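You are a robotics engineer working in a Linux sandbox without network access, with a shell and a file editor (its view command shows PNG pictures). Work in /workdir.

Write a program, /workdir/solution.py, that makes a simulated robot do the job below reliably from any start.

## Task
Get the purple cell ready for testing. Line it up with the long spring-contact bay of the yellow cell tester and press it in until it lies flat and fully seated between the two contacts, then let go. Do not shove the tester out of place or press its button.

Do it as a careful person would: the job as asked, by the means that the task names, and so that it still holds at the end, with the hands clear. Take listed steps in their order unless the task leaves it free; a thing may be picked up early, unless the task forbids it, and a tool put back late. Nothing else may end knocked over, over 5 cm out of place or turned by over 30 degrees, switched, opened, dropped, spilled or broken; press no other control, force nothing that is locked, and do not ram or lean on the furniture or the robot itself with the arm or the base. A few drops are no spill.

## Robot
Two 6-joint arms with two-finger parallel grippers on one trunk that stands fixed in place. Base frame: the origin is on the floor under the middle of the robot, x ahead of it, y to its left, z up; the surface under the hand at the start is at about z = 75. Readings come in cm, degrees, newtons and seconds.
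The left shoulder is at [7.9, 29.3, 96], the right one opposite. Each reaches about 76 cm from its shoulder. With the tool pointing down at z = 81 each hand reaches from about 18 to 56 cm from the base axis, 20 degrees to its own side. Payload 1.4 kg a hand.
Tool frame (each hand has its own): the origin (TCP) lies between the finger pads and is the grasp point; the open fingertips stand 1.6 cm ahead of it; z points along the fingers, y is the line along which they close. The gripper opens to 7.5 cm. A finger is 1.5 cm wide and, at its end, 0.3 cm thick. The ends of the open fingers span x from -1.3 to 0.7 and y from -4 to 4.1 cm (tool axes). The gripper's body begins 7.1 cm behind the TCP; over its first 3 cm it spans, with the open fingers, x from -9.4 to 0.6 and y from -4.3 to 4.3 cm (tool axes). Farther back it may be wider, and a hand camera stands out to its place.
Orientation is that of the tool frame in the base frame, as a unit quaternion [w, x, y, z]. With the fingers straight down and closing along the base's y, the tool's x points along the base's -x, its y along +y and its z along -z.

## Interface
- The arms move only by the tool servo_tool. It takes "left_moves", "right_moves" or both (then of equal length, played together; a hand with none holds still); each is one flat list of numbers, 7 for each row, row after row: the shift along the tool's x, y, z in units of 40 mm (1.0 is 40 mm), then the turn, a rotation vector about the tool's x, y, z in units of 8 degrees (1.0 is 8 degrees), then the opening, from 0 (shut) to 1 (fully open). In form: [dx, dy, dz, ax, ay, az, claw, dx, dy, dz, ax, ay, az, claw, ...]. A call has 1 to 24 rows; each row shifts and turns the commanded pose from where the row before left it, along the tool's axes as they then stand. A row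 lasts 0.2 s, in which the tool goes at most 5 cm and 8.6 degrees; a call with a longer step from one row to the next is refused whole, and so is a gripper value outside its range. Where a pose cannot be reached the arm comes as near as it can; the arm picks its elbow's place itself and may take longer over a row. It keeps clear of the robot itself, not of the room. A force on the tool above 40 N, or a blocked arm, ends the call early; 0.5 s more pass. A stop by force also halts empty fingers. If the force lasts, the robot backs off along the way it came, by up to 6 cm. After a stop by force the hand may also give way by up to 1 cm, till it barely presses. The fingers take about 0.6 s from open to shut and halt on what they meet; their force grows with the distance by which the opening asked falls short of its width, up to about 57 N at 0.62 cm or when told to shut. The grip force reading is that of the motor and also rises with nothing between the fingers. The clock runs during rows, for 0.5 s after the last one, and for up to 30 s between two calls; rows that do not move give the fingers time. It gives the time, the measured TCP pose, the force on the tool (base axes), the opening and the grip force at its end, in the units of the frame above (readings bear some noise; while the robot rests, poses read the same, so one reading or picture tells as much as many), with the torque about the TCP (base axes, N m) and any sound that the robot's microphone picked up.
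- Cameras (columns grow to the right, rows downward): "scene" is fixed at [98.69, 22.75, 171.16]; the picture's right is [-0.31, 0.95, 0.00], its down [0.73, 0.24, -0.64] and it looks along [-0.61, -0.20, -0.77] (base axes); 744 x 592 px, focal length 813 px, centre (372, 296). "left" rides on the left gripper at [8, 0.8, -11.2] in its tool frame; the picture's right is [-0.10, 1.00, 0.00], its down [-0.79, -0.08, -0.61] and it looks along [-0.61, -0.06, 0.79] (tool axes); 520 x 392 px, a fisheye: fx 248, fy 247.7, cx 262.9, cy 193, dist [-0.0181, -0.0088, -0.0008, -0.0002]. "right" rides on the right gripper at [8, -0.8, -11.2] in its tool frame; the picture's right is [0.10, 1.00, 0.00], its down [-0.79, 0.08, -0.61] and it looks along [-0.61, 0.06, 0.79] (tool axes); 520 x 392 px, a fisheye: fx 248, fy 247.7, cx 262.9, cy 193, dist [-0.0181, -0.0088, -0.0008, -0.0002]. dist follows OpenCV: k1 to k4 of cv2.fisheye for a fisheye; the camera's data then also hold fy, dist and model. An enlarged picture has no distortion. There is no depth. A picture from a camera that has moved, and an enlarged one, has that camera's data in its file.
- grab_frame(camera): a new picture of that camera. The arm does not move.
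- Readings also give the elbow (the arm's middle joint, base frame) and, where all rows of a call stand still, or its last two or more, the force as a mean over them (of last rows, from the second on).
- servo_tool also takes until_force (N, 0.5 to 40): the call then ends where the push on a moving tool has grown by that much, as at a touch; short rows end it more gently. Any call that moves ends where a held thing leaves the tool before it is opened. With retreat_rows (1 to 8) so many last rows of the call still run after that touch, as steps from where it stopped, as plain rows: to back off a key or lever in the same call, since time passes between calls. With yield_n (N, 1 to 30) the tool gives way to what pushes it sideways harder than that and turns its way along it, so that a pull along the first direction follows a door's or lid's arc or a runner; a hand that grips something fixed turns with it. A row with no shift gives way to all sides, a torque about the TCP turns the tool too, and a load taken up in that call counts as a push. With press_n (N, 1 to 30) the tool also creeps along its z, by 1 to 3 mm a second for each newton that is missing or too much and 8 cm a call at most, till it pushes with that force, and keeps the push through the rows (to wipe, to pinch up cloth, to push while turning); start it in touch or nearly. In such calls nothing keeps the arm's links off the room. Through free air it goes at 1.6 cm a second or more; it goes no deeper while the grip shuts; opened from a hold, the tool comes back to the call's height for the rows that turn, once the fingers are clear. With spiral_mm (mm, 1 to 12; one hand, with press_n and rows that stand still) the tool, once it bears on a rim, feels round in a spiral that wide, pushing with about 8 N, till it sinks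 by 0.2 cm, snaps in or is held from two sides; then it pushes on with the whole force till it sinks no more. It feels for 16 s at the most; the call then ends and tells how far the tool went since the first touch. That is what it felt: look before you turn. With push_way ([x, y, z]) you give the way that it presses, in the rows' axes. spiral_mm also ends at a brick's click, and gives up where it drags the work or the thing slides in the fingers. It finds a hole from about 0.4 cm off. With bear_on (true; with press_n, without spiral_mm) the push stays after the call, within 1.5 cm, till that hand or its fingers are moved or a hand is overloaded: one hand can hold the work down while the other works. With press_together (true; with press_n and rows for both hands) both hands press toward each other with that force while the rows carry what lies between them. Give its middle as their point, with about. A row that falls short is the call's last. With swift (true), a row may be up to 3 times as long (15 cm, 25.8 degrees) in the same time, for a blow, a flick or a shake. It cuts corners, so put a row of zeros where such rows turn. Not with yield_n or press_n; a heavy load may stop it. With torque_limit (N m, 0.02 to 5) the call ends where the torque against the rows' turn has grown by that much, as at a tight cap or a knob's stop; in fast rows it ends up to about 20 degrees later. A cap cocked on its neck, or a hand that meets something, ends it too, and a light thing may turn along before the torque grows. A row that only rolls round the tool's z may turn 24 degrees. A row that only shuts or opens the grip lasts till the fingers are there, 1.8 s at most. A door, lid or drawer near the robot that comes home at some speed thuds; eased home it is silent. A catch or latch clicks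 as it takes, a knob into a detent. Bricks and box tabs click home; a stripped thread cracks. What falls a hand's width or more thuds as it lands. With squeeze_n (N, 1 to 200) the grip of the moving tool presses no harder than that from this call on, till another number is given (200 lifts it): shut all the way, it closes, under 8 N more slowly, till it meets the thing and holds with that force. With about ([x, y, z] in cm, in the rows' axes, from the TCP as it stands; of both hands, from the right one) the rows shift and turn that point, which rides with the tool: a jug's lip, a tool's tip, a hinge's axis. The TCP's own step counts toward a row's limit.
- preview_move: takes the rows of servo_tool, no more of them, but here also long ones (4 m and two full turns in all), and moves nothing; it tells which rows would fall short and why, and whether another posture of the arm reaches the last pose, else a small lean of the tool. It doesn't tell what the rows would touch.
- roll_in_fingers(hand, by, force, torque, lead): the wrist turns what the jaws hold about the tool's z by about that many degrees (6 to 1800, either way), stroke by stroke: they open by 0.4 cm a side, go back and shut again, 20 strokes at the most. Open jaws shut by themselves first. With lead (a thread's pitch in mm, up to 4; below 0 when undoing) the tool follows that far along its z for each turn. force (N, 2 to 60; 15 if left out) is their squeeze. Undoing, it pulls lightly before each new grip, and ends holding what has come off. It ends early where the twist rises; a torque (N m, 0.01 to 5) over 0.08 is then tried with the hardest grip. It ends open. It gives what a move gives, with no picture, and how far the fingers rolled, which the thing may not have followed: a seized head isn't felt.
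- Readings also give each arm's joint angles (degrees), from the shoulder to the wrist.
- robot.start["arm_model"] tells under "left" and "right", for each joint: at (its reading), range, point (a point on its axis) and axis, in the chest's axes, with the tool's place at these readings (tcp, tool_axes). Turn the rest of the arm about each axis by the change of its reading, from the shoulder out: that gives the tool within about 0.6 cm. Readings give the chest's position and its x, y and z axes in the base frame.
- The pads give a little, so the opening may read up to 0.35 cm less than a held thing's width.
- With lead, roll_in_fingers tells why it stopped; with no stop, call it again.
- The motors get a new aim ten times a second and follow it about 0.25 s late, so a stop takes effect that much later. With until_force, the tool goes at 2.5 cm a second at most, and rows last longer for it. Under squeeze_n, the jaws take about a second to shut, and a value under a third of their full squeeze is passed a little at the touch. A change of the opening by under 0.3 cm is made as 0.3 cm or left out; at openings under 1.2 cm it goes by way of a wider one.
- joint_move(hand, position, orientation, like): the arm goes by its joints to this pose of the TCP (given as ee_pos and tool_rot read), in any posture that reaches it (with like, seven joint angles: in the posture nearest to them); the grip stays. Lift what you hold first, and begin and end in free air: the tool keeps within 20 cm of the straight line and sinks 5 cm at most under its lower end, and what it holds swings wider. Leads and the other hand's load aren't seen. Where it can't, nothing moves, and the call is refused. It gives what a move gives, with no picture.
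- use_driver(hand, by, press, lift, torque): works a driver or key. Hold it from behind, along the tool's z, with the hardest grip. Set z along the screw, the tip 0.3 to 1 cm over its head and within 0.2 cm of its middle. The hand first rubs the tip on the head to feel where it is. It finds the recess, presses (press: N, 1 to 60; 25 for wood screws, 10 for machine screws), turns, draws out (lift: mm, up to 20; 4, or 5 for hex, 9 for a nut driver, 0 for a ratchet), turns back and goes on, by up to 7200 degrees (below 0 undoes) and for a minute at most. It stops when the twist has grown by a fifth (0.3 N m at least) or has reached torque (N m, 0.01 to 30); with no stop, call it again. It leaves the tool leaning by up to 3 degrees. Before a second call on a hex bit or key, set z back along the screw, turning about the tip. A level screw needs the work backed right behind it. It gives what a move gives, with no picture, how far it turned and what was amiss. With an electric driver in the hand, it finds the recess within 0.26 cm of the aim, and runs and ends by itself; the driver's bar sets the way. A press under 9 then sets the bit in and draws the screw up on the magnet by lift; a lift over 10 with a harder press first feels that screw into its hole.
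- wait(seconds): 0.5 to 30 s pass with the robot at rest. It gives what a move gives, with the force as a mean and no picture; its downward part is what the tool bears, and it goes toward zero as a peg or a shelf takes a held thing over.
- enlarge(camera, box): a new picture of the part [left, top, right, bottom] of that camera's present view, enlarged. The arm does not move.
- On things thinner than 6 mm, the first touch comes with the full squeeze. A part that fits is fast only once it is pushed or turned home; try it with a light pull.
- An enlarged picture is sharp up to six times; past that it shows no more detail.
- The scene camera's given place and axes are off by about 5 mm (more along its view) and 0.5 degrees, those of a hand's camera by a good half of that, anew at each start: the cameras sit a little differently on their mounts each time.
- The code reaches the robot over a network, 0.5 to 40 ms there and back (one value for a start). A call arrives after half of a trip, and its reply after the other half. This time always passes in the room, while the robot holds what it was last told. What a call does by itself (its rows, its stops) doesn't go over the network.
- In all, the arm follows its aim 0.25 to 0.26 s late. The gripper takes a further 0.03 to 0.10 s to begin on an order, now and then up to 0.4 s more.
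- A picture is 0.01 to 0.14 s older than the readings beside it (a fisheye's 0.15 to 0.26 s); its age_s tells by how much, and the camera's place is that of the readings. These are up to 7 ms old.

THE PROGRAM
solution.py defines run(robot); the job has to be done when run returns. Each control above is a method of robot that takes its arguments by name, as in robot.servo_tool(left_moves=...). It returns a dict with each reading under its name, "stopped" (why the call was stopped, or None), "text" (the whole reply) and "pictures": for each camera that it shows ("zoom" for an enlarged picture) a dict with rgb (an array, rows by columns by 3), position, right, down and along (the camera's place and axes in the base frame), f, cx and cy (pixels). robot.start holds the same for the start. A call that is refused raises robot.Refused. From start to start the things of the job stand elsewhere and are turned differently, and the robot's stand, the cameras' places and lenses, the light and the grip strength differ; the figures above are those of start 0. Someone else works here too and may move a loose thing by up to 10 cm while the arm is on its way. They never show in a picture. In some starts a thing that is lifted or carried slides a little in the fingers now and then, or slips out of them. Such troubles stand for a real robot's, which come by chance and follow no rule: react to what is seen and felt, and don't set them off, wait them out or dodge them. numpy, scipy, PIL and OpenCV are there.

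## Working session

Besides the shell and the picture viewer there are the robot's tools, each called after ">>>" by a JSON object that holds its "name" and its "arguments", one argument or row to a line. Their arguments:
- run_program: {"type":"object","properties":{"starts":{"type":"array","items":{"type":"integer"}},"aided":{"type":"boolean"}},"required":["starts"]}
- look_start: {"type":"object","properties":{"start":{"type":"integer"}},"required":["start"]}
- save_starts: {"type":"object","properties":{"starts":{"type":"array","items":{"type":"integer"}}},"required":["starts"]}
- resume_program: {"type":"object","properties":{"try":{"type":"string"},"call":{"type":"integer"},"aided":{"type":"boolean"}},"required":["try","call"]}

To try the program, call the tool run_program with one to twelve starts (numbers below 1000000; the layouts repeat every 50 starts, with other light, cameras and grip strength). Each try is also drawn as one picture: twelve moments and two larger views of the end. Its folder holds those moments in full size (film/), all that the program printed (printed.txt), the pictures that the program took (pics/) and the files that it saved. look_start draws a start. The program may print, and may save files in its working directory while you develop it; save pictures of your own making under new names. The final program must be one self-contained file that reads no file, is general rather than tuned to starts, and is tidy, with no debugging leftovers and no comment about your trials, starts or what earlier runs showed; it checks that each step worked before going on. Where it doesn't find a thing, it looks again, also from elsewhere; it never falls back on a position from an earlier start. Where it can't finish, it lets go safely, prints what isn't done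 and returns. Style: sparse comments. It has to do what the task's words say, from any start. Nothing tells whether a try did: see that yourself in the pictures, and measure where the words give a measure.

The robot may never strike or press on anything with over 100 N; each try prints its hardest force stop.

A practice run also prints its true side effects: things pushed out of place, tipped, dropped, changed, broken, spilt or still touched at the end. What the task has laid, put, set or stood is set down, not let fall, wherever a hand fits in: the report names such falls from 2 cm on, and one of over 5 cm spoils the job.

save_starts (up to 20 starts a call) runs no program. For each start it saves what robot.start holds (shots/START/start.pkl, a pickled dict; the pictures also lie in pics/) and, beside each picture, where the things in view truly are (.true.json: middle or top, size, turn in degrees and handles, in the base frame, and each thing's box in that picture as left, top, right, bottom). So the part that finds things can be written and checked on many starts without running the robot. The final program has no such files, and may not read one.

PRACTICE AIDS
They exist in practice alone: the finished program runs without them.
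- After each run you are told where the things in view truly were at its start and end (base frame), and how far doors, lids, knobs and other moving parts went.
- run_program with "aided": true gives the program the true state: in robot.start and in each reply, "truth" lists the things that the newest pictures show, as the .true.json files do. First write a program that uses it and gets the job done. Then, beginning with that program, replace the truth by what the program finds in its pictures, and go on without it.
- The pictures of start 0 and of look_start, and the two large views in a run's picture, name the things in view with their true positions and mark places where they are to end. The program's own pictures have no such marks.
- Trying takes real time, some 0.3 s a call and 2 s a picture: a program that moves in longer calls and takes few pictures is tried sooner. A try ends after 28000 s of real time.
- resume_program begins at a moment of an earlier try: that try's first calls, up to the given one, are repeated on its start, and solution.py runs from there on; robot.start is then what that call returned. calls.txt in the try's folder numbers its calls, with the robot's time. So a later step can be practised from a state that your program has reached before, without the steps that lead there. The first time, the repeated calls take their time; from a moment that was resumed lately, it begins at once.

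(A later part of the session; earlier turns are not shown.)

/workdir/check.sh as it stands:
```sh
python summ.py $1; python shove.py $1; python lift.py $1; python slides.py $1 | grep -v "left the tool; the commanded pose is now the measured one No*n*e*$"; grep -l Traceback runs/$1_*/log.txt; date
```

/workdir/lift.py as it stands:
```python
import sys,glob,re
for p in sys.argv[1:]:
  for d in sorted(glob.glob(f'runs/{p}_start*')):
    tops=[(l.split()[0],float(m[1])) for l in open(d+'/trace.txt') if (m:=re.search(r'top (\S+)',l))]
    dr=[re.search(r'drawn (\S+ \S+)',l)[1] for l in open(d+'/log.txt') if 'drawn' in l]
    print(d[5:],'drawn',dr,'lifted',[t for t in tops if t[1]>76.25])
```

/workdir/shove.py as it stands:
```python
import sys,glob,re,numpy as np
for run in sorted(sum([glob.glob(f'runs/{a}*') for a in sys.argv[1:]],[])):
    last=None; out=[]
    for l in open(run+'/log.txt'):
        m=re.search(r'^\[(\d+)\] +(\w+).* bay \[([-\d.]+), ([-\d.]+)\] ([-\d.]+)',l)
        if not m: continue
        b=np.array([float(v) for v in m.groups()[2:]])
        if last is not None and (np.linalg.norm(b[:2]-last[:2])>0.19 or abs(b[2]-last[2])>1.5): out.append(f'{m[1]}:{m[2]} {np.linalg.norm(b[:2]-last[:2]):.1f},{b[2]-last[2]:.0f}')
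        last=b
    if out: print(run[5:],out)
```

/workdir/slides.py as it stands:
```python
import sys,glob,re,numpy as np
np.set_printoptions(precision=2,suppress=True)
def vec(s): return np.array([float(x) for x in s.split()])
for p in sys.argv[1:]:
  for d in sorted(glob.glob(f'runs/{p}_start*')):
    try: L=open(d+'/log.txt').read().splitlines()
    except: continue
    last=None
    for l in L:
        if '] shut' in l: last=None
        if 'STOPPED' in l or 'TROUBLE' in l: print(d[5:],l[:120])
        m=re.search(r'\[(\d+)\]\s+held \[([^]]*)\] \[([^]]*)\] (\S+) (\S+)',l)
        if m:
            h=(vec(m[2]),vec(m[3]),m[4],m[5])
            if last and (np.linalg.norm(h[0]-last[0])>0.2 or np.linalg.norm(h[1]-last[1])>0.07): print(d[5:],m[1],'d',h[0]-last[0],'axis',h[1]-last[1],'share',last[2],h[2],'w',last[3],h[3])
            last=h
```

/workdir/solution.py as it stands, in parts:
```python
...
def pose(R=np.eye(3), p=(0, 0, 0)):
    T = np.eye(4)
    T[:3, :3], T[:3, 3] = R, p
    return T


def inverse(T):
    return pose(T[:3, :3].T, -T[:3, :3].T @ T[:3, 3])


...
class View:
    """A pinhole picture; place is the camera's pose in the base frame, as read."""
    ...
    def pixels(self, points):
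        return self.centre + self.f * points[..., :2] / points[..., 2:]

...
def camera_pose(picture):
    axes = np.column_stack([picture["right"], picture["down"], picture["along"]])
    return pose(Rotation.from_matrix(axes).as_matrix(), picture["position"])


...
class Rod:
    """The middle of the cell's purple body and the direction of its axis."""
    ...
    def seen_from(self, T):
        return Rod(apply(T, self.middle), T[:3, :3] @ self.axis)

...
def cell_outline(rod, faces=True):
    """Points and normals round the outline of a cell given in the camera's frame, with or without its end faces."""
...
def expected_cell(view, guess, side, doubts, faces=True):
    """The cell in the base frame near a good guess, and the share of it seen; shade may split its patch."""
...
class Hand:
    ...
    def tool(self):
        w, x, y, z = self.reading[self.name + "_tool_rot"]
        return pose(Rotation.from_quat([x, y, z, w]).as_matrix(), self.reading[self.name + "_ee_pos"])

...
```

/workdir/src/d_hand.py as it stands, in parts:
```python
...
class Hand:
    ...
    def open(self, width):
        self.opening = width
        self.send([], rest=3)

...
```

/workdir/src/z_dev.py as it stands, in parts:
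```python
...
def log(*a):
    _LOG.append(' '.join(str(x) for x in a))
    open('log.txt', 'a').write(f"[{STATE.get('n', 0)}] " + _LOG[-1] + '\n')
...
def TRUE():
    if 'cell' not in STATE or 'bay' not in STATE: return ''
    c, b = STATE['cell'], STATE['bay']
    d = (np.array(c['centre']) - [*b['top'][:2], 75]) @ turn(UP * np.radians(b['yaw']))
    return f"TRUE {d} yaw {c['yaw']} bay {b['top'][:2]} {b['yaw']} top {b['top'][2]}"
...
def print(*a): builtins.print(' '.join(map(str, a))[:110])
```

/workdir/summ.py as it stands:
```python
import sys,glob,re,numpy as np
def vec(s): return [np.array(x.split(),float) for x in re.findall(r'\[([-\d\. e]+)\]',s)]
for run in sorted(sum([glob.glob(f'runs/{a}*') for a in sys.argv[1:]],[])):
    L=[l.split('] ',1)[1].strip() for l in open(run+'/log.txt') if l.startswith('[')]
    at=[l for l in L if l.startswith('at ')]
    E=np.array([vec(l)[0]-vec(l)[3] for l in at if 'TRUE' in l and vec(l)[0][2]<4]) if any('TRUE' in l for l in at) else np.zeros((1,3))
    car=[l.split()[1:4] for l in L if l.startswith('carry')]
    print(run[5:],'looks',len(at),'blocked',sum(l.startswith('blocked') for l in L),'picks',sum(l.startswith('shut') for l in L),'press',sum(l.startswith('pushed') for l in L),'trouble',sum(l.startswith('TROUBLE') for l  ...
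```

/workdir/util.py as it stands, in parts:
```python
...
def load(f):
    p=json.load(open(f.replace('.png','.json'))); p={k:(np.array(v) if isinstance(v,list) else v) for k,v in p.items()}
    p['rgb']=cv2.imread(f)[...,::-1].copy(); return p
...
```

```bash
cd /workdir && ./check.sh 040 | cut -c1-200; grep -v "tester n\|POL\|  held" runs/040_start164/log.txt | sed 's/ lead \[[^]]*\]//; s/ top 76.2//' | cut -c1-170 | awk 'NR>12' | head -150
```

```text
040_start150 looks 7 blocked 0 picks 1 press 1 trouble 0 err [ 0.05 -0.04  0.  ] grip [-1, 0, -6] minshare 0.57
040_start153 looks 7 blocked 0 picks 1 press 1 trouble 0 err [-0.04 -0.02 -0.1 ] grip [1, -8, -6] minshare 0.52
040_start155 looks 30 blocked 3 picks 1 press 1 trouble 0 err [0.04 0.03 0.02] grip [1, 0, -11] minshare 0.53
040_start156 looks 17 blocked 1 picks 1 press 1 trouble 0 err [ 0.1  -0.02 -0.09] grip [-1, 8, -6] minshare 0.51
040_start159 looks 14 blocked 1 picks 1 press 1 trouble 0 err [ 0.03 -0.03 -0.02] grip [1, -8, -6] minshare 0.49
040_start161 looks 8 blocked 0 picks 1 press 1 trouble 0 err [ 0.    0.04 -0.06] grip [1, 0, -12] minshare 0.55
040_start162 looks 8 blocked 0 picks 1 press 1 trouble 0 err [ 0.01 -0.02 -0.06] grip [1, 0, -6] minshare 0.59
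040_start164 looks 61 blocked 6 picks 2 press 1 trouble 4 err [ 0.16 -0.01  0.14] grip [1, 0, -1] minshare 0.46
040_start165 looks 22 blocked 2 picks 1 press 1 trouble 0 err [ 0.1  -0.03 -0.07] grip [-1, 0, -7] minshare 0.55
040_start168 looks 21 blocked 1 picks 1 press 1 trouble 0 err [0.13 0.02 0.09] grip [1, -8, -6] minshare 0.57
040_start169 looks 27 blocked 2 picks 1 press 1 trouble 0 err [ 0.08 -0.02 -0.06] grip [-1, 8, -5] minshare 0.43
040_start170 looks 15 blocked 1 picks 2 press 1 trouble 1 err [0.08 0.02 0.04] grip [1, -8, -6] minshare 0.47
040_start155 ['111:on 0.4,1']
040_start164 ['140:at 0.3,0', '174:TROUBLE 1.0,6']
040_start150 drawn ['1.69 0.78'] lifted []
040_start153 drawn ['1.9 0.74'] lifted []
040_start155 drawn ['1.82 0.76'] lifted [('[108]', 76.5), ('[109]', 77.7)]
040_start156 drawn ['2.04 0.62'] lifted []
040_start159 drawn ['2.01 1.13'] lifted []
040_start161 drawn ['1.8 0.85'] lifted []
040_start162 drawn ['1.78 0.66'] lifted []
040_start164 drawn ['1.84 0.93'] lifted [('[138]', 77.7), ('[141]', 78.3), ('[144]', 78.3), ('[155]', 78.3), ('[166]', 78.3)]
040_start165 drawn ['1.74 1.03'] lifted []
040_start168 drawn ['1.96 0.6'] lifted []
040_start169 drawn ['1.8 1.08'] lifted []
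040_start170 drawn ['1.82 0.54'] lifted []
040_start156 39 d [0.02 0.12 0.19] axis [ 0.   -0.01 -0.04] share 0.59 0.67 w 1.3 1.3
040_start164 36 d [-0.01  0.03  0.29] axis [-0.02  0.   -0.17] share 0.63 0.65 w 1.29 1.29
040_start164 136 d [-0.55 -0.04  0.51] axis [ 0.    0.01 -0.04] share 0.49 0.58 w 1.29 1.29
040_start164 140 d [-0.05  0.   -0.21] axis [-0.03  0.   -0.08] share 0.58 0.59 w 1.29 1.29
040_start164 [143] TROUBLE the tester is not where it was TRUE [-0.07  0.49  4.5 ] yaw 45.0 bay [45.5, 4.0] 45.0 top 78.3
040_start164 [154] TROUBLE the tester is not to be seen TRUE [0.   0.42 4.5 ] yaw 45.0 bay [45.5, 4.0] 45.0 top 78.3
040_start164 [165] TROUBLE the tester is not to be seen TRUE [0.07 0.49 4.5 ] yaw 45.0 bay [45.5, 3.9] 45.0 top 78.3
040_start164 170 d [-0.04 -0.1   0.43] axis [0.   0.01 0.  ] share 0.59 0.46 w 1.29 1.26
040_start164 [174] TROUBLE the left arm did not finish a move (out of reach) TRUE [-27.06   1.     2.2 ] yaw -145.0 bay [45.2, 2.9] 5
040_start164 179 d [ 0.61  0.07 -0.37] axis [ 0.03 -0.02  0.09] share 0.46 0.55 w 1.26 1.26
040_start168 27 d [-0.03  0.15 -0.13] axis [ 0.    0.   -0.01] share 0.66 0.72 w 1.3 1.3
040_start170 [21] TROUBLE the left arm did not finish a move (stopped in row 6 (left hand): the held thing left the tool; the command
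040_start170 51 d [0.   0.01 0.11] axis [0.01 0.01 0.08] share 0.62 0.47 w 1.29 1.29
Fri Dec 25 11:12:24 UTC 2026
[15] cell [ 27.38 -17.84  76.9 ] [-0.85 -0.53 -0.01] 3.1
[19]   loose share 0.95
[19] cell [ 27.32 -17.86  76.92] [-0.85 -0.53 -0.01] 3.7
[21]   down [-0.2   0.19  0.32] [ 0.2   0.67 -0.17 -0.36  0.04  0.18] 0.2
[22]   down [ 0.08 -0.01 -0.08] [ 0.3   0.19  0.77 -1.05  0.12  0.03] 0.2
[23]   down [-0.06 -0.05 -0.81] [ 0.21  0.44  0.32 -0.32  0.08  0.08] 0.9
[24]   down [-0.03 -0.07 -0.86] [ 0.14  1.08  0.15 -0.38  0.09  0.02] 3.9
[25]   down [-0.01 -0.08 -0.86] [ 0.07  0.96  1.35 -1.59  0.01 -0.06] 3.6
[27] shut 1.29 [ 0.15 -0.17 -0.77] TRUE [-27.51  -3.04   0.8 ] yaw -146.0 bay [45.3, 4.2] 45.0
[32] carry 1.0 0 -0.1781140922241978 TRUE [-27.37  -2.76   4.6 ] yaw -146.0 bay [45.3, 4.2] 45.0
[36] at [-0.45  0.61  4.26] [ 0.    8.47 -1.94] -1.12 TRUE [-0.57  0.57  4.2 ] yaw 47.0 bay [45.3, 4.2] 45.0 None
[38] at [-0.06  0.13  4.38] [-0.    1.15 -0.16] -2.23 TRUE [-0.21  0.07  4.3 ] yaw 45.0 bay [45.3, 4.2] 45.0 near
[40] at [ 0.2  -0.35  4.07] [ 0.    0.59 -0.11] 1.9 TRUE [ 0.07 -0.35  3.9 ] yaw 45.0 bay [45.3, 4.2] 45.0 near
[42] at [-0.01  0.07  3.21] [ 0.   -0.35  0.34] 0.82 TRUE [-0.21  0.07  3.1 ] yaw 45.0 bay [45.3, 4.2] 45.0 near
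[44] at [0.02 0.14 3.08] [-0.   -0.2   0.08] 1.9 TRUE [-0.21  0.07  2.9 ] yaw 45.0 bay [45.3, 4.2] 45.0 sink
[46] at [0.02 0.14 3.07] [ 0.   -0.34  0.14] 3.21 TRUE [-0.21  0.07  2.9 ] yaw 45.0 bay [45.3, 4.2] 45.0 sink
[48] at [0.02 0.13 3.06] [ 0.   -0.65  0.25] 5.02 TRUE [-0.21  0.07  2.9 ] yaw 45.0 bay [45.3, 4.2] 45.0 sink
[48] blocked [0.02 0.13 3.06] -0.011331360700847578 [0.11 0.   0.09]
[51] at [0.02 0.14 3.45] [ 0.   -0.66  0.13] -1.62 TRUE [-0.21  0.07  3.3 ] yaw 45.0 bay [45.3, 4.2] 45.0 raise
[53] at [0.02 0.09 3.43] [ 0.   -0.78  0.24] -0.85 TRUE [-0.21  0.07  3.3 ] yaw 45.0 bay [45.3, 4.2] 45.0 shift
[55] at [0.01 0.06 3.4 ] [-0.   -0.93  0.08] -0.27 TRUE [-0.14 -0.    3.3 ] yaw 45.0 bay [45.3, 4.2] 45.0 shift
[57] at [ 0.16 -0.04  3.28] [-0.   -0.37 -0.28] -0.43 TRUE [-0.07 -0.07  3.1 ] yaw 45.0 bay [45.3, 4.2] 45.0 shift
[59] at [ 0.15 -0.05  3.29] [ 0.   -0.35 -0.33] -0.44 TRUE [-0.07 -0.07  3.1 ] yaw 45.0 bay [45.3, 4.2] 45.0 shift
[61] at [0.13 0.06 3.08] [-0.   -0.28 -0.26] 1.11 TRUE [-0.07  0.07  2.9 ] yaw 45.0 bay [45.3, 4.2] 45.0 sink
[63] at [0.13 0.06 3.05] [ 0.   -0.3  -0.27] 2.38 TRUE [-0.07  0.07  2.9 ] yaw 45.0 bay [45.3, 4.2] 45.0 sink
[65] at [0.13 0.06 3.06] [-0.   -0.18 -0.26] 3.94 TRUE [-0.07  0.07  2.9 ] yaw 45.0 bay [45.3, 4.2] 45.0 sink
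[65] blocked [0.13 0.06 3.06] -0.0030549278360307843 [-0.07  0.   -0.04]
[68] at [0.11 0.35 3.2 ] [ 0.   -0.18 -0.41] -2.88 TRUE [-0.14  0.28  3.  ] yaw 45.0 bay [45.3, 4.2] 45.0 raise
[70] at [0.04 0.17 3.25] [ 0.   -0.43 -0.37] -1.16 TRUE [-0.14  0.14  3.1 ] yaw 45.0 bay [45.3, 4.1] 45.0 shift
[72] at [-0.   -0.09  3.23] [-0.   -0.86 -0.32] -0.83 TRUE [-0.21 -0.07  3.1 ] yaw 45.0 bay [45.3, 4.1] 45.0 shift
[74] at [-0.17 -0.14  3.23] [ 0.   -1.4   0.18] -0.79 TRUE [-0.28 -0.14  3.1 ] yaw 45.0 bay [45.3, 4.1] 45.0 shift
[76] at [-0.08 -0.03  3.24] [-0.   -1.01  0.01] -1.2 TRUE [-0.28 -0.    3.1 ] yaw 45.0 bay [45.3, 4.1] 45.0 shift
[78] at [-0.07 -0.13  3.21] [-0.   -1.09  0.06] 1.46 TRUE [-0.21 -0.07  3.1 ] yaw 45.0 bay [45.3, 4.1] 45.0 sink
[80] at [-0.06 -0.14  3.22] [ 0.   -1.08  0.08] 3.35 TRUE [-0.21 -0.07  3.1 ] yaw 45.0 bay [45.3, 4.1] 45.0 sink
[80] blocked [-0.06 -0.14  3.22] -0.0189099913589686 [0.19 0.   0.1 ]
[83] at [-0.05 -0.07  3.48] [-0.   -0.98  0.12] -2.34 TRUE [-0.21 -0.07  3.3 ] yaw 45.0 bay [45.3, 4.1] 45.0 raise
[85] at [0.11 0.08 3.38] [ 0.   -0.58 -0.16] -0.62 TRUE [-0.07  0.07  3.2 ] yaw 45.0 bay [45.3, 4.1] 45.0 shift
[87] at [0.1  0.09 3.37] [-0.   -0.7  -0.18] -0.89 TRUE [-0.07  0.07  3.2 ] yaw 45.0 bay [45.3, 4.1] 45.0 shift
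[89] at [0.23 0.03 3.38] [-0.   -0.32 -0.21] -0.45 TRUE [0.07 0.07 3.2 ] yaw 45.0 bay [45.3, 4.1] 45.0 shift
[91] at [ 0.24 -0.01  3.26] [ 0.   -0.18 -0.26] 2.71 TRUE [ 0.14 -0.    3.1 ] yaw 45.0 bay [45.3, 4.1] 45.0 sink
[93] at [ 0.24 -0.01  3.25] [ 0.   -0.23 -0.31] 3.75 TRUE [ 0.14 -0.    3.1 ] yaw 45.0 bay [45.3, 4.1] 45.0 sink
[95] at [ 0.26 -0.03  3.27] [-0.   -0.07 -0.6 ] 4.61 TRUE [ 0.14 -0.    3.1 ] yaw 45.0 bay [45.3, 4.1] 45.0 sink
[95] blocked [ 0.26 -0.03  3.27] -0.0012022444340635287 [0.08 0.   0.1 ]
[98] at [0.24 0.14 3.51] [-0.    0.06 -0.69] -2.23 TRUE [0.07 0.21 3.3 ] yaw 45.0 bay [45.3, 4.1] 45.0 raise
[100] at [0.12 0.12 3.52] [-0.   -0.38 -0.36] -1.37 TRUE [0.   0.14 3.4 ] yaw 45.0 bay [45.3, 4.1] 45.0 shift
[102] at [ 0.17 -0.16  3.42] [ 0.   -0.21 -0.17] 1.69 TRUE [ 0.   -0.14  3.3 ] yaw 45.0 bay [45.3, 4.1] 45.0 sink
[104] at [ 0.13 -0.12  3.47] [ 0.   -0.19 -0.29] 0.01 TRUE [-0.07 -0.07  3.3 ] yaw 45.0 bay [45.3, 4.1] 45.0 shift
[106] at [ 0.11 -0.07  3.33] [ 0.   -0.24 -0.33] 1.48 TRUE [-0.07 -0.07  3.2 ] yaw 45.0 bay [45.3, 4.1] 45.0 sink
[108] at [ 0.07 -0.01  3.02] [-0.   -1.01 -0.27] 2.18 TRUE [-0.14 -0.    2.9 ] yaw 45.0 bay [45.3, 4.1] 45.0 sink
[110] at [ 0.06 -0.01  3.01] [-0.   -1.14 -0.26] 3.58 TRUE [-0.14 -0.    2.9 ] yaw 45.0 bay [45.3, 4.1] 45.0 sink
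[112] at [ 0.09 -0.01  3.03] [-0.   -0.9  -0.31] 3.91 TRUE [-0.07 -0.07  2.9 ] yaw 45.0 bay [45.3, 4.1] 45.0 sink
[112] blocked [ 0.09 -0.01  3.03] -0.015651282489020424 [0.18 0.   0.11]
[115] at [0.1  0.11 3.32] [ 0.   -0.65 -0.4 ] -2.44 TRUE [-0.14  0.14  3.1 ] yaw 45.0 bay [45.3, 4.1] 45.0 raise
[117] at [0.06 0.16 3.22] [-0.   -0.9  -0.03] -1.23 TRUE [-0.14  0.14  3.1 ] yaw 45.0 bay [45.3, 4.1] 45.0 shift
[119] at [0.19 0.14 3.24] [ 0.   -0.47 -0.05] -0.35 TRUE [0.   0.14 3.1 ] yaw 45.0 bay [45.3, 4.1] 45.0 shift
[121] at [0.26 0.02 3.03] [-0.   -0.23  0.03] 0.94 TRUE [0.07 0.07 2.9 ] yaw 45.0 bay [45.3, 4.1] 45.0 sink
[123] at [ 0.28 -0.14  3.05] [-0.   -0.08  0.07] 0.01 TRUE [ 0.14 -0.14  2.9 ] yaw 45.0 bay [45.3, 4.1] 45.0 shift
[126] at [0.21 0.09 3.3 ] [ 0.   -0.7   0.39] -2.21 TRUE [0.07 0.07 3.1 ] yaw 45.0 bay [45.3, 4.1] 45.0 raise
[128] at [0.24 0.04 3.86] [ 0.   -0.18  0.44] -2.86 TRUE [0.07 0.07 3.7 ] yaw 45.0 bay [45.3, 4.1] 45.0 raise
[130] at [0.2  0.01 3.85] [-0.   -0.48  0.02] -1.15 TRUE [0.07 0.07 3.7 ] yaw 45.0 bay [45.3, 4.1] 45.0 shift
[132] at [0.19 0.05 3.48] [ 0.   -0.84 -0.11] 1.53 TRUE [0.07 0.07 3.3 ] yaw 45.0 bay [45.3, 4.1] 45.0 sink
[134] at [0.19 0.19 2.75] [ 0.   -0.36 -0.28] 0.81 TRUE [0.07 0.21 2.6 ] yaw 45.0 bay [45.3, 4.1] 45.0 sink
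[136] at [-0.46  0.01  2.17] [-0.    1.7   0.21] 2.26 TRUE [0.  0.  2.4] yaw 45.0 bay [45.3, 4.1] 45.0 sink
[140] at [-0.09 -0.12  3.04] [ 0.    4.14 -0.56] -2.42 TRUE [-0.    0.28  3.9 ] yaw 45.0 bay [45.5, 3.9] 45.0 top 77.7 raise
[143] TROUBLE the tester is not where it was TRUE [-0.07  0.49  4.5 ] yaw 45.0 bay [45.5, 4.0] 45.0 top 78.3
[154] TROUBLE the tester is not to be seen TRUE [0.   0.42 4.5 ] yaw 45.0 bay [45.5, 4.0] 45.0 top 78.3
[165] TROUBLE the tester is not to be seen TRUE [0.07 0.49 4.5 ] yaw 45.0 bay [45.5, 3.9] 45.0 top 78.3
[166] carry 1.0 8 -17.73261904731962 TRUE [0.07 0.49 4.5 ] yaw 45.0 bay [45.5, 3.9] 45.0 top 78.3
[172]   down [-0.06  0.05  1.55] [ 0.31  0.73 -0.21 -0.29 -0.06  0.05] 1.6
[173]   down [-0.1   0.15  1.31] [ 0.22  1.08 -0.5  -0.59 -0.2   0.03] -0.1
[174] TROUBLE the left arm did not finish a move (out of reach) TRUE [-27.06   1.     2.2 ] yaw -145.0 bay [45.2, 2.9] 51.0
[177] carry 1.0 8 -17.749245127862718 TRUE [-26.96   1.2    4.5 ] yaw -145.0 bay [45.2, 2.9] 51.0
[182]   down [-0.26 -0.    1.69] [-1.06  1.2  -0.29 -0.54 -0.02 -1.06] 1.4
[183]   down [-0.26  0.01  1.68] [-1.32  1.71 -0.37 -1.09 -0.02 -1.34] 1.2
[184]   down [-0.26  0.01  1.68] [-1.58  2.19 -0.38 -1.71 -0.02 -1.63] 1.7
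[193] tester [45.35  2.98 75.  ] [0.63 0.78 0.  ]
[194]   loose share 1.0
[194] cell [ 27.23 -17.88  75.07] [-0.84 -0.55  0.01] 4.4
[194] plan left 1 4 0 None
[196]   loose share 0.93
[196] cell [ 26.85 -17.92  76.76] [-0.85 -0.52 -0.01] 4.0
[198]   loose share 0.95
[198] cell [ 26.57 -18.13  76.82] [-0.85 -0.52 -0.03] 4.3
[201]   loose share 0.97
[201] cell [ 26.56 -18.16  76.8 ] [-0.85 -0.52 -0.04] 4.3
[205]   down [-0.07 -0.01  0.28] [ 0.21  1.06 -0.14 -0.41  0.34  0.08] 2.9
[206]   down [-0.05 -0.    0.25] [ 0.16  1.34  0.18 -1.07  0.31  0.03] 3.7
[207]   down [-0.03  0.01  0.24] [ 0.13  1.81  0.16 -1.46  0.31  0.01] 4.3
[209] shut 1.29 [0.02 0.1  0.31] TRUE [-27.34   1.02   0.7 ] yaw -147.0 bay [45.2, 2.9] 51.0
[214] carry 1.0 0 -0.7524487839915921 TRUE [-27.43   0.82   4.8 ] yaw -147.0 bay [45.2, 2.9] 51.0
[218] at [-0.32  0.67  4.57] [-0.   -0.74 -1.99] -1.53 TRUE [-0.43  0.68  4.5 ] yaw 53.0 bay [45.2, 2.9] 51.0 None
[220] at [-0.01  0.21  3.82] [ 0.   -0.24 -0.02] 0.78 TRUE [-0.05  0.22  3.8 ] yaw 51.0 bay [45.2, 2.9] 51.0 near
[222] at [-0.    0.09  3.28] [ 0.    0.36 -0.1 ] 1.17 TRUE [-0.06  0.08  3.2 ] yaw 51.0 bay [45.2, 2.9] 51.0 sink
[224] at [0.01 0.06 3.04] [0.   0.36 0.03] 3.19 TRUE [-0.06  0.08  2.9 ] yaw 51.0 bay [45.2, 2.9] 51.0 sink
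[226] at [0.01 0.05 3.04] [0.   0.39 0.04] 3.74 TRUE [-0.06  0.08  2.9 ] yaw 52.0 bay [45.2, 2.9] 51.0 sink
[228] at [0.01 0.04 3.01] [-0.   -0.2   0.16] 5.11 TRUE [-0.06  0.08  2.9 ] yaw 51.0 bay [45.2, 2.9] 51.0 sink
[228] blocked [0.01 0.04 3.01] -0.003566545618715601 [0.1  0.   0.05]
[231] at [0.01 0.06 3.57] [-0.   -0.38  0.04] -1.87 TRUE [-0.06  0.08  3.5 ] yaw 51.0 bay [45.2, 2.9] 51.0 raise
[233] at [0.03 0.07 3.59] [-0.   -0.18  0.03] -1.06 TRUE [-0.06  0.08  3.5 ] yaw 51.0 bay [45.2, 2.9] 51.0 shift
[235] at [0.17 0.1  3.48] [0.   0.32 0.04] -0.55 TRUE [0.08 0.06 3.4 ] yaw 51.0 bay [45.2, 2.9] 51.0 shift
[237] at [0.11 0.12 3.34] [0.   0.19 0.02] -0.91 TRUE [0.01 0.14 3.2 ] yaw 51.0 bay [45.2, 2.9] 51.0 shift
[239] at [ 0.09 -0.12  3.32] [-0.   -0.02  0.07] 0.99 TRUE [-0.01 -0.14  3.2 ] yaw 51.0 bay [45.2, 2.9] 51.0 sink
[241] at [ 0.1  -0.03  2.5 ] [-0.   -0.28  0.11] 0.58 TRUE [0.  0.  2.4] yaw 51.0 bay [45.2, 2.9] 51.0 sink
[246] drawn 1.84 0.93 [ 0.05 -0.02  0.99] TRUE [0.  0.  2.4] yaw 51.0 bay [45.2, 2.9] 51.0
[250]   free [-0.12 -0.03  2.24] [ 1.    0.   -0.05] 0.88
[250] cell [45.67  2.6  78.38] [ 0.65  0.76 -0.01] 4.3
[250] on tester [-0.1  -0.03  2.3 ] [ 1.    0.   -0.04] 0.96 TRUE [0.  0.  2.4] yaw 51.0 bay [45.2, 2.9] 51.0
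[255] astride [-0.01 -0.09  0.8 ] 0.88 TRUE [0.  0.  2.4] yaw 51.0 bay [45.2, 2.9] 51.0
[256] touch [-0.07 -0.03  0.05] [-0.05  1.12 -0.02 -0.43  0.02 -0.25] 2.6 TRUE [0.  0.  2.3] yaw 51.0 bay [45.2, 2.9] 51.0
[257] pushed [-0.11  0.25 -0.76] [ 0.04  4.14  2.41 -0.16 -2.78 -0.06] 12.71 0.94 TRUE [0.  0.  1.9] yaw 51.0 bay [45.2, 2.9] 51.0
[258] STOPPED stopped in row 8 (left hand): the held thing left the tool; the commanded pose is now the measured one None
[262]   free [-0.43  0.05  1.63] [ 0.99 -0.01  0.13] 0.79
[262] cell [45.72  2.79 77.92] [0.65 0.76 0.01] 3.8
[262] on tester [-0.07  0.04  1.83] [ 1.   -0.   -0.01] 0.94 TRUE [0.  0.  1.9] yaw 51.0 bay [45.2, 2.9] 51.0
```

```bash
cd /workdir && grep -v "tester n\|POL" runs/040_start155/log.txt | tail -14 | cut -c1-200; grep -E "^\[(10[3-9]|11[0-2])\]" runs/040_start155/trace.txt | cut -c1-260; grep -E "^\[(13[2-9]|140)\]" runs/040_start164/log.txt | grep held; ls runs/040_start164/pics | grep -E "^1[34].*png"; python - <<'E'
from PIL import Image
d='runs/040_start164/pics/'
ims=[Image.open(d+n+'_zoom.png').convert('RGB') for n in ('134','136')]
W=Image.new('RGB',(1300,520))
for k,i in enumerate(ims):
    i.thumbnail((650,520)) if i.width>650 else None
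    W.paste(i.resize((int(i.width*min(650/i.width,520/i.height)),int(i.height*min(650/i.width,520/i.height)))),(k*650,0))
W.save('/tmp/m.png')
E
```

```text
[90]   held [-0.22  0.04  1.15] [ 0.98  0.   -0.2 ] 0.59 1.28
[90] at [0.05 0.13 2.55] [-0.    0.01 -0.44] lead [ 0.07  0.59 -0.31 -0.18 -0.12 -0.1 ] 1.05 TRUE [0.   0.14 2.5 ] yaw 45.0 bay [45.3, 4.2] 45.0 top 76.2 sink
[92]   held [-0.23  0.08  1.09] [ 0.98  0.   -0.21] 0.53 1.28
[92] at [0.07 0.03 2.52] [ 0.    0.68 -0.14] lead [ 0.04  0.83 -0.31 -0.53  0.    0.09] 1.3 TRUE [0.  0.  2.5] yaw 45.0 bay [45.3, 4.2] 45.0 top 76.2 sink
[97] drawn 1.82 0.76 [0.03 0.05 0.82] TRUE [0.  0.  2.5] yaw 45.0 bay [45.3, 4.2] 45.0 top 76.2
[101]   free [-0.09  0.04  2.36] [ 1.    0.01 -0.02] 0.9
[101] cell [45.02  2.96 77.68] [ 0.71  0.7  -0.05] 4.6
[101] on tester [-0.09  0.04  2.35] [ 1.    0.01 -0.02] 0.95 TRUE [0.  0.  2.5] yaw 45.0 bay [45.3, 4.2] 45.0 top 76.2
[104] astride [-0.04  0.04  0.75] 0.95 TRUE [0.  0.  2.5] yaw 45.0 bay [45.3, 4.2] 45.0 top 76.2
[105] touch [-0.02  0.04 -0.3 ] [ 0.02  0.91 -0.37  0.16 -0.31  0.04] 1.7 TRUE [0.  0.  2.5] yaw 45.0 bay [45.3, 4.2] 45.0 top 76.2
[106] pushed [-0.48  0.37 -1.8 ] [-0.16  2.8   2.51  0.64 -2.23  0.04] 9.53 1.28 TRUE [0.  0.  1.9] yaw 45.0 bay [45.3, 4.2] 45.0 top 76.2
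[111]   free [-0.23 -0.04  1.97] [ 0.99 -0.02  0.17] 0.86
[111] cell [44.86  3.34 77.16] [ 0.71  0.7  -0.04] 4.9
[111] on tester [-0.01 -0.04  1.93] [ 1. -0. -0.] 0.96 TRUE [0.  0.  1.9] yaw 46.0 bay [45.0, 4.5] 46.0 top 76.2
[103] l t 95.5 aim [45.13  2.9  81.54] gap [ 0.06 -0.11  0.64] [-0.14 -0.41  0.02] q [ 39.8  51.8  68.9  59.4  89.8 -95.9] F [3.8, -2.5, -0.8] w 0.95  TRUE [0.  0.  2.5] yaw 45.0 bay [45.3, 4.2] 45.0 top 76.2
[104] l t 96.4 aim [44.85  3.13 80.18] gap [-0.18 -0.01 -0.58] [0.2  0.74 0.03] q [ 39.6  52.1  68.7  59.7  89.5 -95.9] F [-5.0, 3.2, 0.2] w 0.95  TRUE [0.  0.  2.5] yaw 45.0 bay [45.3, 4.2] 45.0 top 76.2
[105] l t 97.7 aim [44.92  3.08 79.13] gap [-0.16 -0.   -0.59] [0.21 0.74 0.02] q [ 39.6  53.4  68.8  58.5  89.5 -95.9] F [-2.6, 2.4, 1.7] w 0.95  TRUE [0.  0.  2.5] yaw 45.0 bay [45.3, 4.2] 45.0 top 76.2
[106] l t 101.1 aim [42.28  4.16 74.84] gap [-2.33  1.26 -3.37] [2.1  6.01 0.27] q [ 39.8  55.3  68.6  58.1  88.4 -95.9] F [0.9, 0.0, 10.1] w 1.28 snap TRUE [0.  0.  1.9] yaw 45.0 bay [45.3, 4.2] 45.0 top 76.2
[107] l t 103.1 aim [44.61  2.9  78.21] gap [-0.15 -0.08 -0.22] [-0.09  0.21 -0.1 ] q [ 39.7  55.1  68.5  58.2  88.7 -95.9] F [-3.8, 2.9, 0.2] w 1.28  TRUE [0.  0.  1.9] yaw 45.0 bay [45.3, 4.2] 45.0 top 76.2
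[108] l t 104.4 aim [44.83  2.73 79.91] gap [ 0.1  -0.21  1.04] [-0.82 -0.49  0.01] q [ 39.8  54.4  68.7  58.4  88.7 -95.9] F [3.7, -2.7, -2.3] w 1.28  TRUE [-0.   -0.14  2.2 ] yaw 45.0 bay [45.2, 4.3] 45.0 top 76.5
[109] l t 105.9 aim [44.83  2.8  81.27] gap [ 0.24 -0.28  1.19] [-1.03 -0.78 -0.09] q [ 39.7  52.9  68.7  59.9  88.6 -95.9] F [1.4, -1.9, -2.0] w 1.28  TRUE [0.  0.  3.4] yaw 45.0 bay [45.1, 4.3] 45.0 top 77.7
[110] l t 107.2 aim [44.83  2.8  81.27] gap [ 0.08 -0.15  0.71] [-0.59 -0.35 -0.09] q [ 39.7  52.3  68.7  59.9  88.6 -95.9] F [4.0, -3.0, -1.1] w 3.47  TRUE [0.  0.  1.9] yaw 46.0 bay [45.0, 4.5] 46.0 top 76.2
[112] l t 110.7 aim [43.13  3.99 89.71] gap [-0.02 -0.26  0.83] [-0.71 -0.65  0.02] q [ 39.8  42.8  66.4  72.   88.6 -95.9] F [1.5, -0.5, -2.6] w 3.47  TRUE [0.  0.  1.9] yaw 46.0 bay [45.0, 4.5] 46.0 top 76.2
[132]   held [-0.33  0.24  0.42] [ 0.99  0.01 -0.17] 0.61 1.29
[134]   held [-0.33  0.24  0.39] [ 0.98  0.   -0.18] 0.49 1.29
[136]   held [-0.88  0.2   0.9 ] [ 0.98  0.01 -0.22] 0.58 1.29
[140]   held [-0.93  0.2   0.69] [ 0.95  0.01 -0.3 ] 0.59 1.29
132_zoom.png
134_zoom.png
136_zoom.png
139_zoom.png
141_zoom.png
144_zoom.png
147_zoom.png
149_zoom.png
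```

View /tmp/m.png

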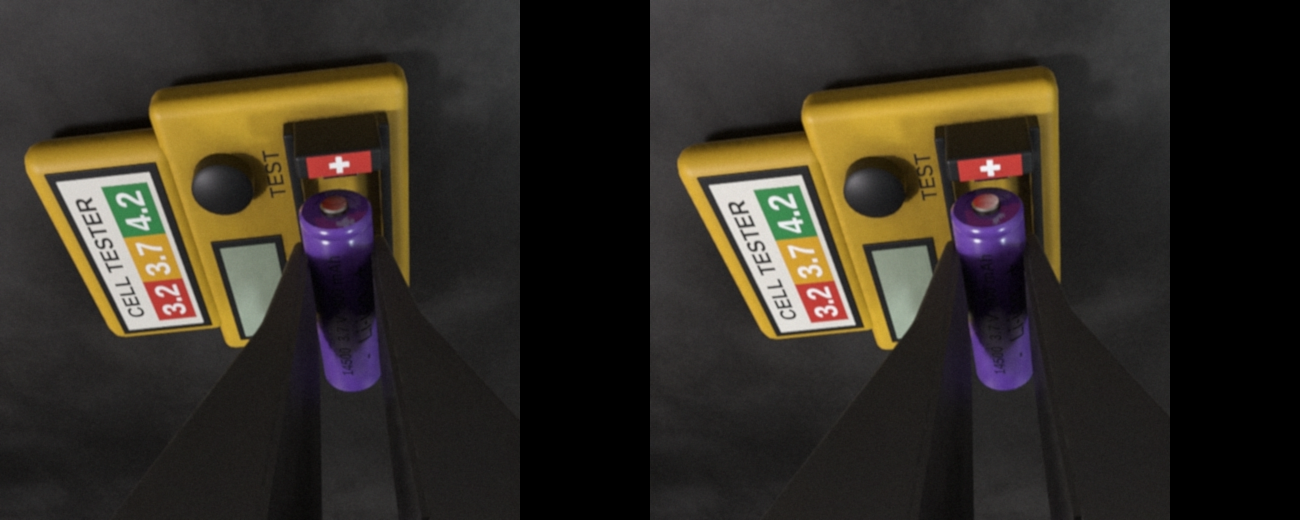

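```bash
cd /workdir && python - <<'E'
import glob,re,numpy as np
W=[]
for f in sorted(glob.glob('runs/0[2-4]*/log.txt')):
    if int(f[5:8])<25: continue
    L=open(f).read().split('\n')
    a=None
    for i,l in enumerate(L):
        m=re.search(r'astride \[(.*?)\] ([\d.]+)',l)
        if m: a=float(m.group(2))
        m=re.search(r'touch \[(.*?)\]',l)
        if m: t=np.array(m.group(1).split(),float)
        m=re.search(r'pushed \[(.*?)\] \[.*?\] ([-\d.]+) ([\d.]+)',l)
        if m and a: W.append((float(m.group(3)),a,float(m.group(2)),t[2],np.array(m.group(1).split(),float)[2],f[5:-8]))
W.sort(reverse=True); print(len(W))
for w in W[:12]: print(w)
print(np.percentile([w[0] for w in W],[5,25,50,75,90]),np.percentile([w[1] for w in W],[5,25,50,75,95]))
# jumps of held along sight while in insert
print('jumps')
for f in sorted(glob.glob('runs/0[2-4]*/log.txt')):
    if int(f[5:8])<28: continue
    L=open(f).read().split('\n'); prev=None
    for i,l in enumerate(L):
        m=re.search(r'\] at \[(.*?)\].*TRUE \[(.*?)\].* (\w+)$',l)
        if m:
            s=np.array(m.group(1).split(),float); t=np.array(m.group(2).split(),float)
            if t[2]<2.8 and abs(t[1])<.5 and i+3<len(L):
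                nxt=[x for x in L[i+1:i+8] if '] at ' in x or 'drawn' in x or 'TROUBLE' in x]
                if nxt and nxt[0].endswith('raise'): print(f[5:-8],l[:6],s,t,'->',re.search(r'TRUE.*',nxt[0]).group(0)[:90])
E
```

```text
35
(1.28, 0.95, 9.53, np.float64(-0.3), np.float64(-1.8), '040_start155')
(1.05, 0.99, 11.01, np.float64(0.49), np.float64(-1.14), '036_start101')
(1.01, 1.01, 12.2, np.float64(-0.08), np.float64(-1.15), '036_start108')
(1.01, 0.91, 11.94, np.float64(0.26), np.float64(-1.0), '040_start168')
(0.97, 0.98, 12.16, np.float64(-0.24), np.float64(-1.07), '035_start110')
(0.96, 0.99, 13.3, np.float64(0.01), np.float64(-0.81), '040_start159')
(0.96, 0.99, 12.09, np.float64(-0.19), np.float64(-1.06), '040_start153')
(0.96, 0.96, 13.1, np.float64(-0.37), np.float64(-1.32), '036_start123')
(0.96, 0.9, 12.46, np.float64(-0.22), np.float64(-1.68), '036_start127')
(0.94, 0.97, 12.36, np.float64(-0.02), np.float64(-1.0), '040_start161')
(0.94, 0.88, 12.71, np.float64(0.05), np.float64(-0.76), '040_start164')
(0.94, 0.88, 12.51, np.float64(-0.06), np.float64(-1.21), '038_start167')
[0.837 0.86  0.91  0.95  0.994] [0.868 0.93  0.98  0.99  1.01 ]
jumps
035_start103 [46] a [ 0.03 -0.04  2.86] [-0.14  0.    2.7 ] -> TRUE [-0.07  0.07  3.2 ] yaw 44.0 bay [48.8, 0.6] 45.0 top 76.2 raise
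040_start164 [136]  [-0.46  0.01  2.17] [0.  0.  2.4] -> TRUE [-0.    0.28  3.9 ] yaw 45.0 bay [45.5, 3.9] 45.0 top 77.7 raise
```

```bash
cd /workdir && cat > t15.py <<'E'
import json,numpy as np,cv2,re
import solution as S
from util import load
S.log=lambda *a:None
d='runs/040_start164/pics/'
p0=load(d+'000_left.png')
import pickle
st=pickle.load(open('shots/14/start.pkl','rb'))
def toolof(st):
    w,x,y,z=st['left_tool_rot']; return S.pose(S.Rotation.from_quat([x,y,z,w]).as_matrix(),st['left_ee_pos'])
mount=S.inverse(toolof(st))@S.camera_pose(st['pictures']['left'])
print(mount[:3,3])
L=open('runs/040_start164/log.txt').read()
for l in L.split('\n'):
    if 'held' in l and int(re.match(r'\[(\d+)',l).group(1)) in (27,28,29,32,33,36,38,42,128,130,132,134,136): print(l)
for n,m,a in (('132',[-0.33,0.24,0.42],[0.99,0.01,-0.17]),('134',[-0.33,0.24,0.42],[0.99,0.01,-0.17]),('136',[-0.33,0.24,0.39],[0.98,0,-0.18])):
    v=S.View(load(d+n+'_zoom.png')); tool=v.place@S.inverse(mount); last=S.Rod(m,a)
    for doubts in ((0.015,0.1,0.4,0.03,0.15),(0.05,0.1,0.4,0.03,0.15),(0.15,0.15,0.4,0.04,0.15),(0.6,0.25,0.6,0.04,0.15)):
        rod,share=S.expected_cell(v,last.seen_from(tool),tool[:3,1],doubts); r=rod.seen_from(S.inverse(tool))
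        print(n,doubts,r.middle,r.axis,round(share,2))
E
python t15.py
```

```text
[  7.95   0.75 -11.12]
[28]   held [-0.39  0.15  0.16] [ 1. -0. -0.] 0.57 1.29
[32]   held [-0.36  0.17  0.18] [ 1. -0. -0.] 0.63 1.29
[36]   held [-0.37  0.2   0.47] [ 0.98  0.   -0.17] 0.65 1.29
[38]   held [-0.33  0.22  0.43] [ 0.98  0.   -0.18] 0.56 1.29
[42]   held [-0.32  0.23  0.42] [ 0.98  0.01 -0.18] 0.62 1.29
[128]   held [-0.33  0.23  0.39] [ 0.98  0.01 -0.18] 0.5 1.29
[130]   held [-0.33  0.23  0.39] [ 0.98  0.01 -0.18] 0.5 1.29
[132]   held [-0.33  0.24  0.42] [ 0.99  0.01 -0.17] 0.61 1.29
[134]   held [-0.33  0.24  0.39] [ 0.98  0.   -0.18] 0.49 1.29
[136]   held [-0.88  0.2   0.9 ] [ 0.98  0.01 -0.22] 0.58 1.29
132 (0.015, 0.1, 0.4, 0.03, 0.15) [-0.33  0.18  0.47] [ 0.99  0.   -0.17] 0.61
132 (0.05, 0.1, 0.4, 0.03, 0.15) [-0.37  0.18  0.54] [ 0.99  0.   -0.16] 0.62
132 (0.15, 0.15, 0.4, 0.04, 0.15) [-0.43  0.18  0.63] [ 0.99  0.   -0.15] 0.73
132 (0.6, 0.25, 0.6, 0.04, 0.15) [-0.46  0.17  0.67] [ 0.99  0.   -0.14] 0.74
134 (0.015, 0.1, 0.4, 0.03, 0.15) [-0.33  0.18  0.47] [ 0.98  0.   -0.17] 0.6
134 (0.05, 0.1, 0.4, 0.03, 0.15) [-0.35  0.18  0.51] [ 0.99  0.   -0.17] 0.61
134 (0.15, 0.15, 0.4, 0.04, 0.15) [-0.4   0.18  0.58] [ 0.99  0.   -0.16] 0.66
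134 (0.6, 0.25, 0.6, 0.04, 0.15) [-0.44  0.18  0.64] [ 0.99  0.   -0.15] 0.72
136 (0.015, 0.1, 0.4, 0.03, 0.15) [-0.32  0.19  0.47] [ 0.98  0.   -0.17] 0.59
136 (0.05, 0.1, 0.4, 0.03, 0.15) [-0.35  0.18  0.51] [ 0.99  0.   -0.17] 0.61
136 (0.15, 0.15, 0.4, 0.04, 0.15) [-0.41  0.18  0.6 ] [ 0.99  0.   -0.15] 0.67
136 (0.6, 0.25, 0.6, 0.04, 0.15) [-0.44  0.18  0.65] [ 0.99  0.   -0.15] 0.69
```

```bash
cd /workdir && grep -E "^\[(13[1-9])\]" runs/040_start164/trace.txt | cut -c1-200; sed -n 131,141p runs/040_start164/calls.txt; cat >> t15.py <<'E'
print('---')
for n in ('132','134','136'):
    p=load(d+n+'_zoom.png'); v=S.View(p); print(n,(v.place@S.inverse(mount))[:3,3],p.get('age_s'))
    tool=v.place@S.inverse(mount)
    for dx in (-0.3,-0.15,0,0.15,0.3):
      for dz in (-0.3,0,0.3):
        last=S.Rod([-0.33+dx,0.2,0.42+dz],[0.98,0,-0.18])
        if n=='136':
            o=[]
            for doubts in ((0.015,0.1,0.4,0.03,0.15),(0.6,0.25,0.6,0.04,0.15)):
                rod,share=S.expected_cell(v,last.seen_from(tool),tool[:3,1],doubts); o+=[rod.seen_from(S.inverse(tool)).middle,round(share,2)]
            print(dx,dz,*o)
E
python t15.py | sed -n '/---/,$p'
```

```text
[131] l t 116.4 aim [46.07  4.69 78.92] gap [-0.03  0.08 -0.72] [ 0.4   0.73 -0.14] q [  34.1   51.4   71.6   57.    80.4 -102.6] F [-1.5, 2.2, 0.4] w 1.29  TRUE [0.07 0.07 3.3 ] yaw 45.0 bay [45.3, 4
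[133] l t 118.0 aim [46.06  4.62 78.32] gap [ 0.1   0.02 -0.56] [0.08 0.42 0.04] q [  34.2   52.4   71.6   56.6   80.5 -102.6] F [-3.1, 1.4, 0.4] w 1.29  TRUE [0.07 0.21 2.6 ] yaw 45.0 bay [45.3, 4.1]
[135] l t 119.4 aim [46.16  4.43 78.02] gap [ 0.05 -0.05 -0.66] [ 0.15  0.09 -0.06] q [  34.2   52.9   71.    56.5   80.4 -102.6] F [-5.2, 3.4, 2.3] w 1.29  TRUE [0.  0.  2.4] yaw 45.0 bay [45.3, 4.1]
[137] l t 120.8 aim [46.11  4.48 78.68] gap [-0.03 -0.06 -0.06] [ 0.06  0.15 -0.01] q [  34.1   52.8   71.1   56.5   80.4 -102.7] F [4.6, -2.5, -1.4] w 1.29  TRUE [-0.07  0.07  2.4 ] yaw 45.0 bay [45.
[138] l t 122.5 aim [46.37  4.38 81.12] gap [ 0.23 -0.23  0.84] [-0.42 -0.84 -0.02] q [  34.1   50.7   71.3   57.7   80.3 -102.7] F [4.1, -1.4, -1.3] w 1.29  TRUE [-0.    0.28  3.9 ] yaw 45.0 bay [45.
131 116.4 s servo_tool
132 116.4 s enlarge
133 118.0 s servo_tool
134 118.0 s enlarge
135 119.4 s servo_tool
136 119.4 s enlarge
137 120.8 s servo_tool
138 122.5 s servo_tool
139 122.5 s enlarge
140 122.6 s enlarge
141 124.5 s servo_tool
---
132 [45.98  4.49 79.55] 0.199
134 [46.    4.58 79.49] 0.2
136 [46.08  4.63 79.46] 0.211
-0.3 -0.3 [-0.51  0.17  0.76] 0.68 [-0.43  0.18  0.64] 0.7
-0.3 0 [-0.55  0.17  0.83] 0.68 [-0.45  0.18  0.66] 0.7
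-0.3 0.3 [-0.6   0.16  0.9 ] 0.67 [-0.45  0.18  0.67] 0.69
-0.15 -0.3 [-0.4   0.18  0.58] 0.66 [-0.43  0.18  0.64] 0.7
-0.15 0 [-0.44  0.18  0.65] 0.7 [-0.45  0.18  0.66] 0.69
-0.15 0.3 [-0.48  0.17  0.71] 0.69 [-0.44  0.18  0.65] 0.7
0 -0.3 [-0.28  0.19  0.41] 0.59 [-0.43  0.18  0.63] 0.7
0 0 [-0.33  0.19  0.47] 0.59 [-0.44  0.18  0.64] 0.7
0 0.3 [-0.37  0.18  0.54] 0.63 [-0.45  0.18  0.67] 0.68
0.15 -0.3 [-0.17  0.2   0.23] 0.55 [-0.43  0.18  0.63] 0.7
0.15 0 [-0.21  0.2   0.29] 0.56 [-0.44  0.18  0.65] 0.7
0.15 0.3 [-0.25  0.19  0.36] 0.57 [-0.45  0.18  0.67] 0.68
0.3 -0.3 [-0.05  0.23  0.04] 0.5 [-0.42  0.18  0.63] 0.7
0.3 0 [-0.1   0.21  0.11] 0.51 [-0.43  0.18  0.64] 0.7
0.3 0.3 [-0.14  0.21  0.18] 0.56 [-0.45  0.18  0.66] 0.68
```

```bash
cd /workdir && cat > t15.py <<'E'
import json,numpy as np,cv2,re,glob,pickle
import solution as S
from util import load
S.log=lambda *a:None
d='runs/040_start164/pics/'
st=pickle.load(open('shots/14/start.pkl','rb'))
w,x,y,z=st['left_tool_rot']; mount=S.inverse(S.pose(S.Rotation.from_quat([x,y,z,w]).as_matrix(),st['left_ee_pos']))@S.camera_pose(st['pictures']['left'])
ims=[]
for f in sorted(glob.glob(d+'1[3-5]*_zoom.png')):
    p=load(f); v=S.View(p); tool=v.place@S.inverse(mount)
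    if tool[2,3]<79 and tool[0,3]>45:
        print(f,tool[:3,3]); last=S.Rod([-0.33,0.2,0.45],[0.98,0,-0.18]); im=v.rgb[...,::-1].copy()
        for doubts,c in (((0.015,0.1,0.4,0.03,0.15),(0,255,0)),((0.15,0.15,0.4,0.04,0.15),None),((0.6,0.25,0.6,0.04,0.15),(0,0,255))):
            rod,share=S.expected_cell(v,last.seen_from(tool),tool[:3,1],doubts); r=rod.seen_from(S.inverse(tool))
            print('  ',doubts,r.middle,r.axis,round(share,2))
            if c:
                for q in v.pixels(S.cell_outline(rod.seen_from(S.inverse(v.place)))[0]): cv2.circle(im,tuple(int(round(t)) for t in q),0,c,-1)
        ims.append(cv2.resize(im[100:450,200:480],None,fx=2,fy=2))
cv2.imwrite('/tmp/m.png',np.hstack(ims[:3]))
E
python t15.py
```

```text
runs/040_start164/pics/153_zoom.png [45.99  4.56 78.92]
   (0.015, 0.1, 0.4, 0.03, 0.15) [-0.33  0.19  0.46] [ 0.98  0.   -0.18] 0.49
   (0.15, 0.15, 0.4, 0.04, 0.15) [-0.44  0.18  0.64] [ 0.99  0.   -0.15] 0.55
   (0.6, 0.25, 0.6, 0.04, 0.15) [-0.66  0.17  1.  ] [ 1.    0.01 -0.09] 0.53
runs/040_start164/pics/155_zoom.png [46.15  4.45 78.72]
   (0.015, 0.1, 0.4, 0.03, 0.15) [-0.32  0.19  0.54] [ 0.99  0.   -0.14] 0.3
   (0.15, 0.15, 0.4, 0.04, 0.15) [-0.4   0.18  0.63] [ 0.99  0.   -0.14] 0.55
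   (0.6, 0.25, 0.6, 0.04, 0.15) [-0.87  0.16  0.93] [ 0.98  0.01 -0.22] 0.57
```

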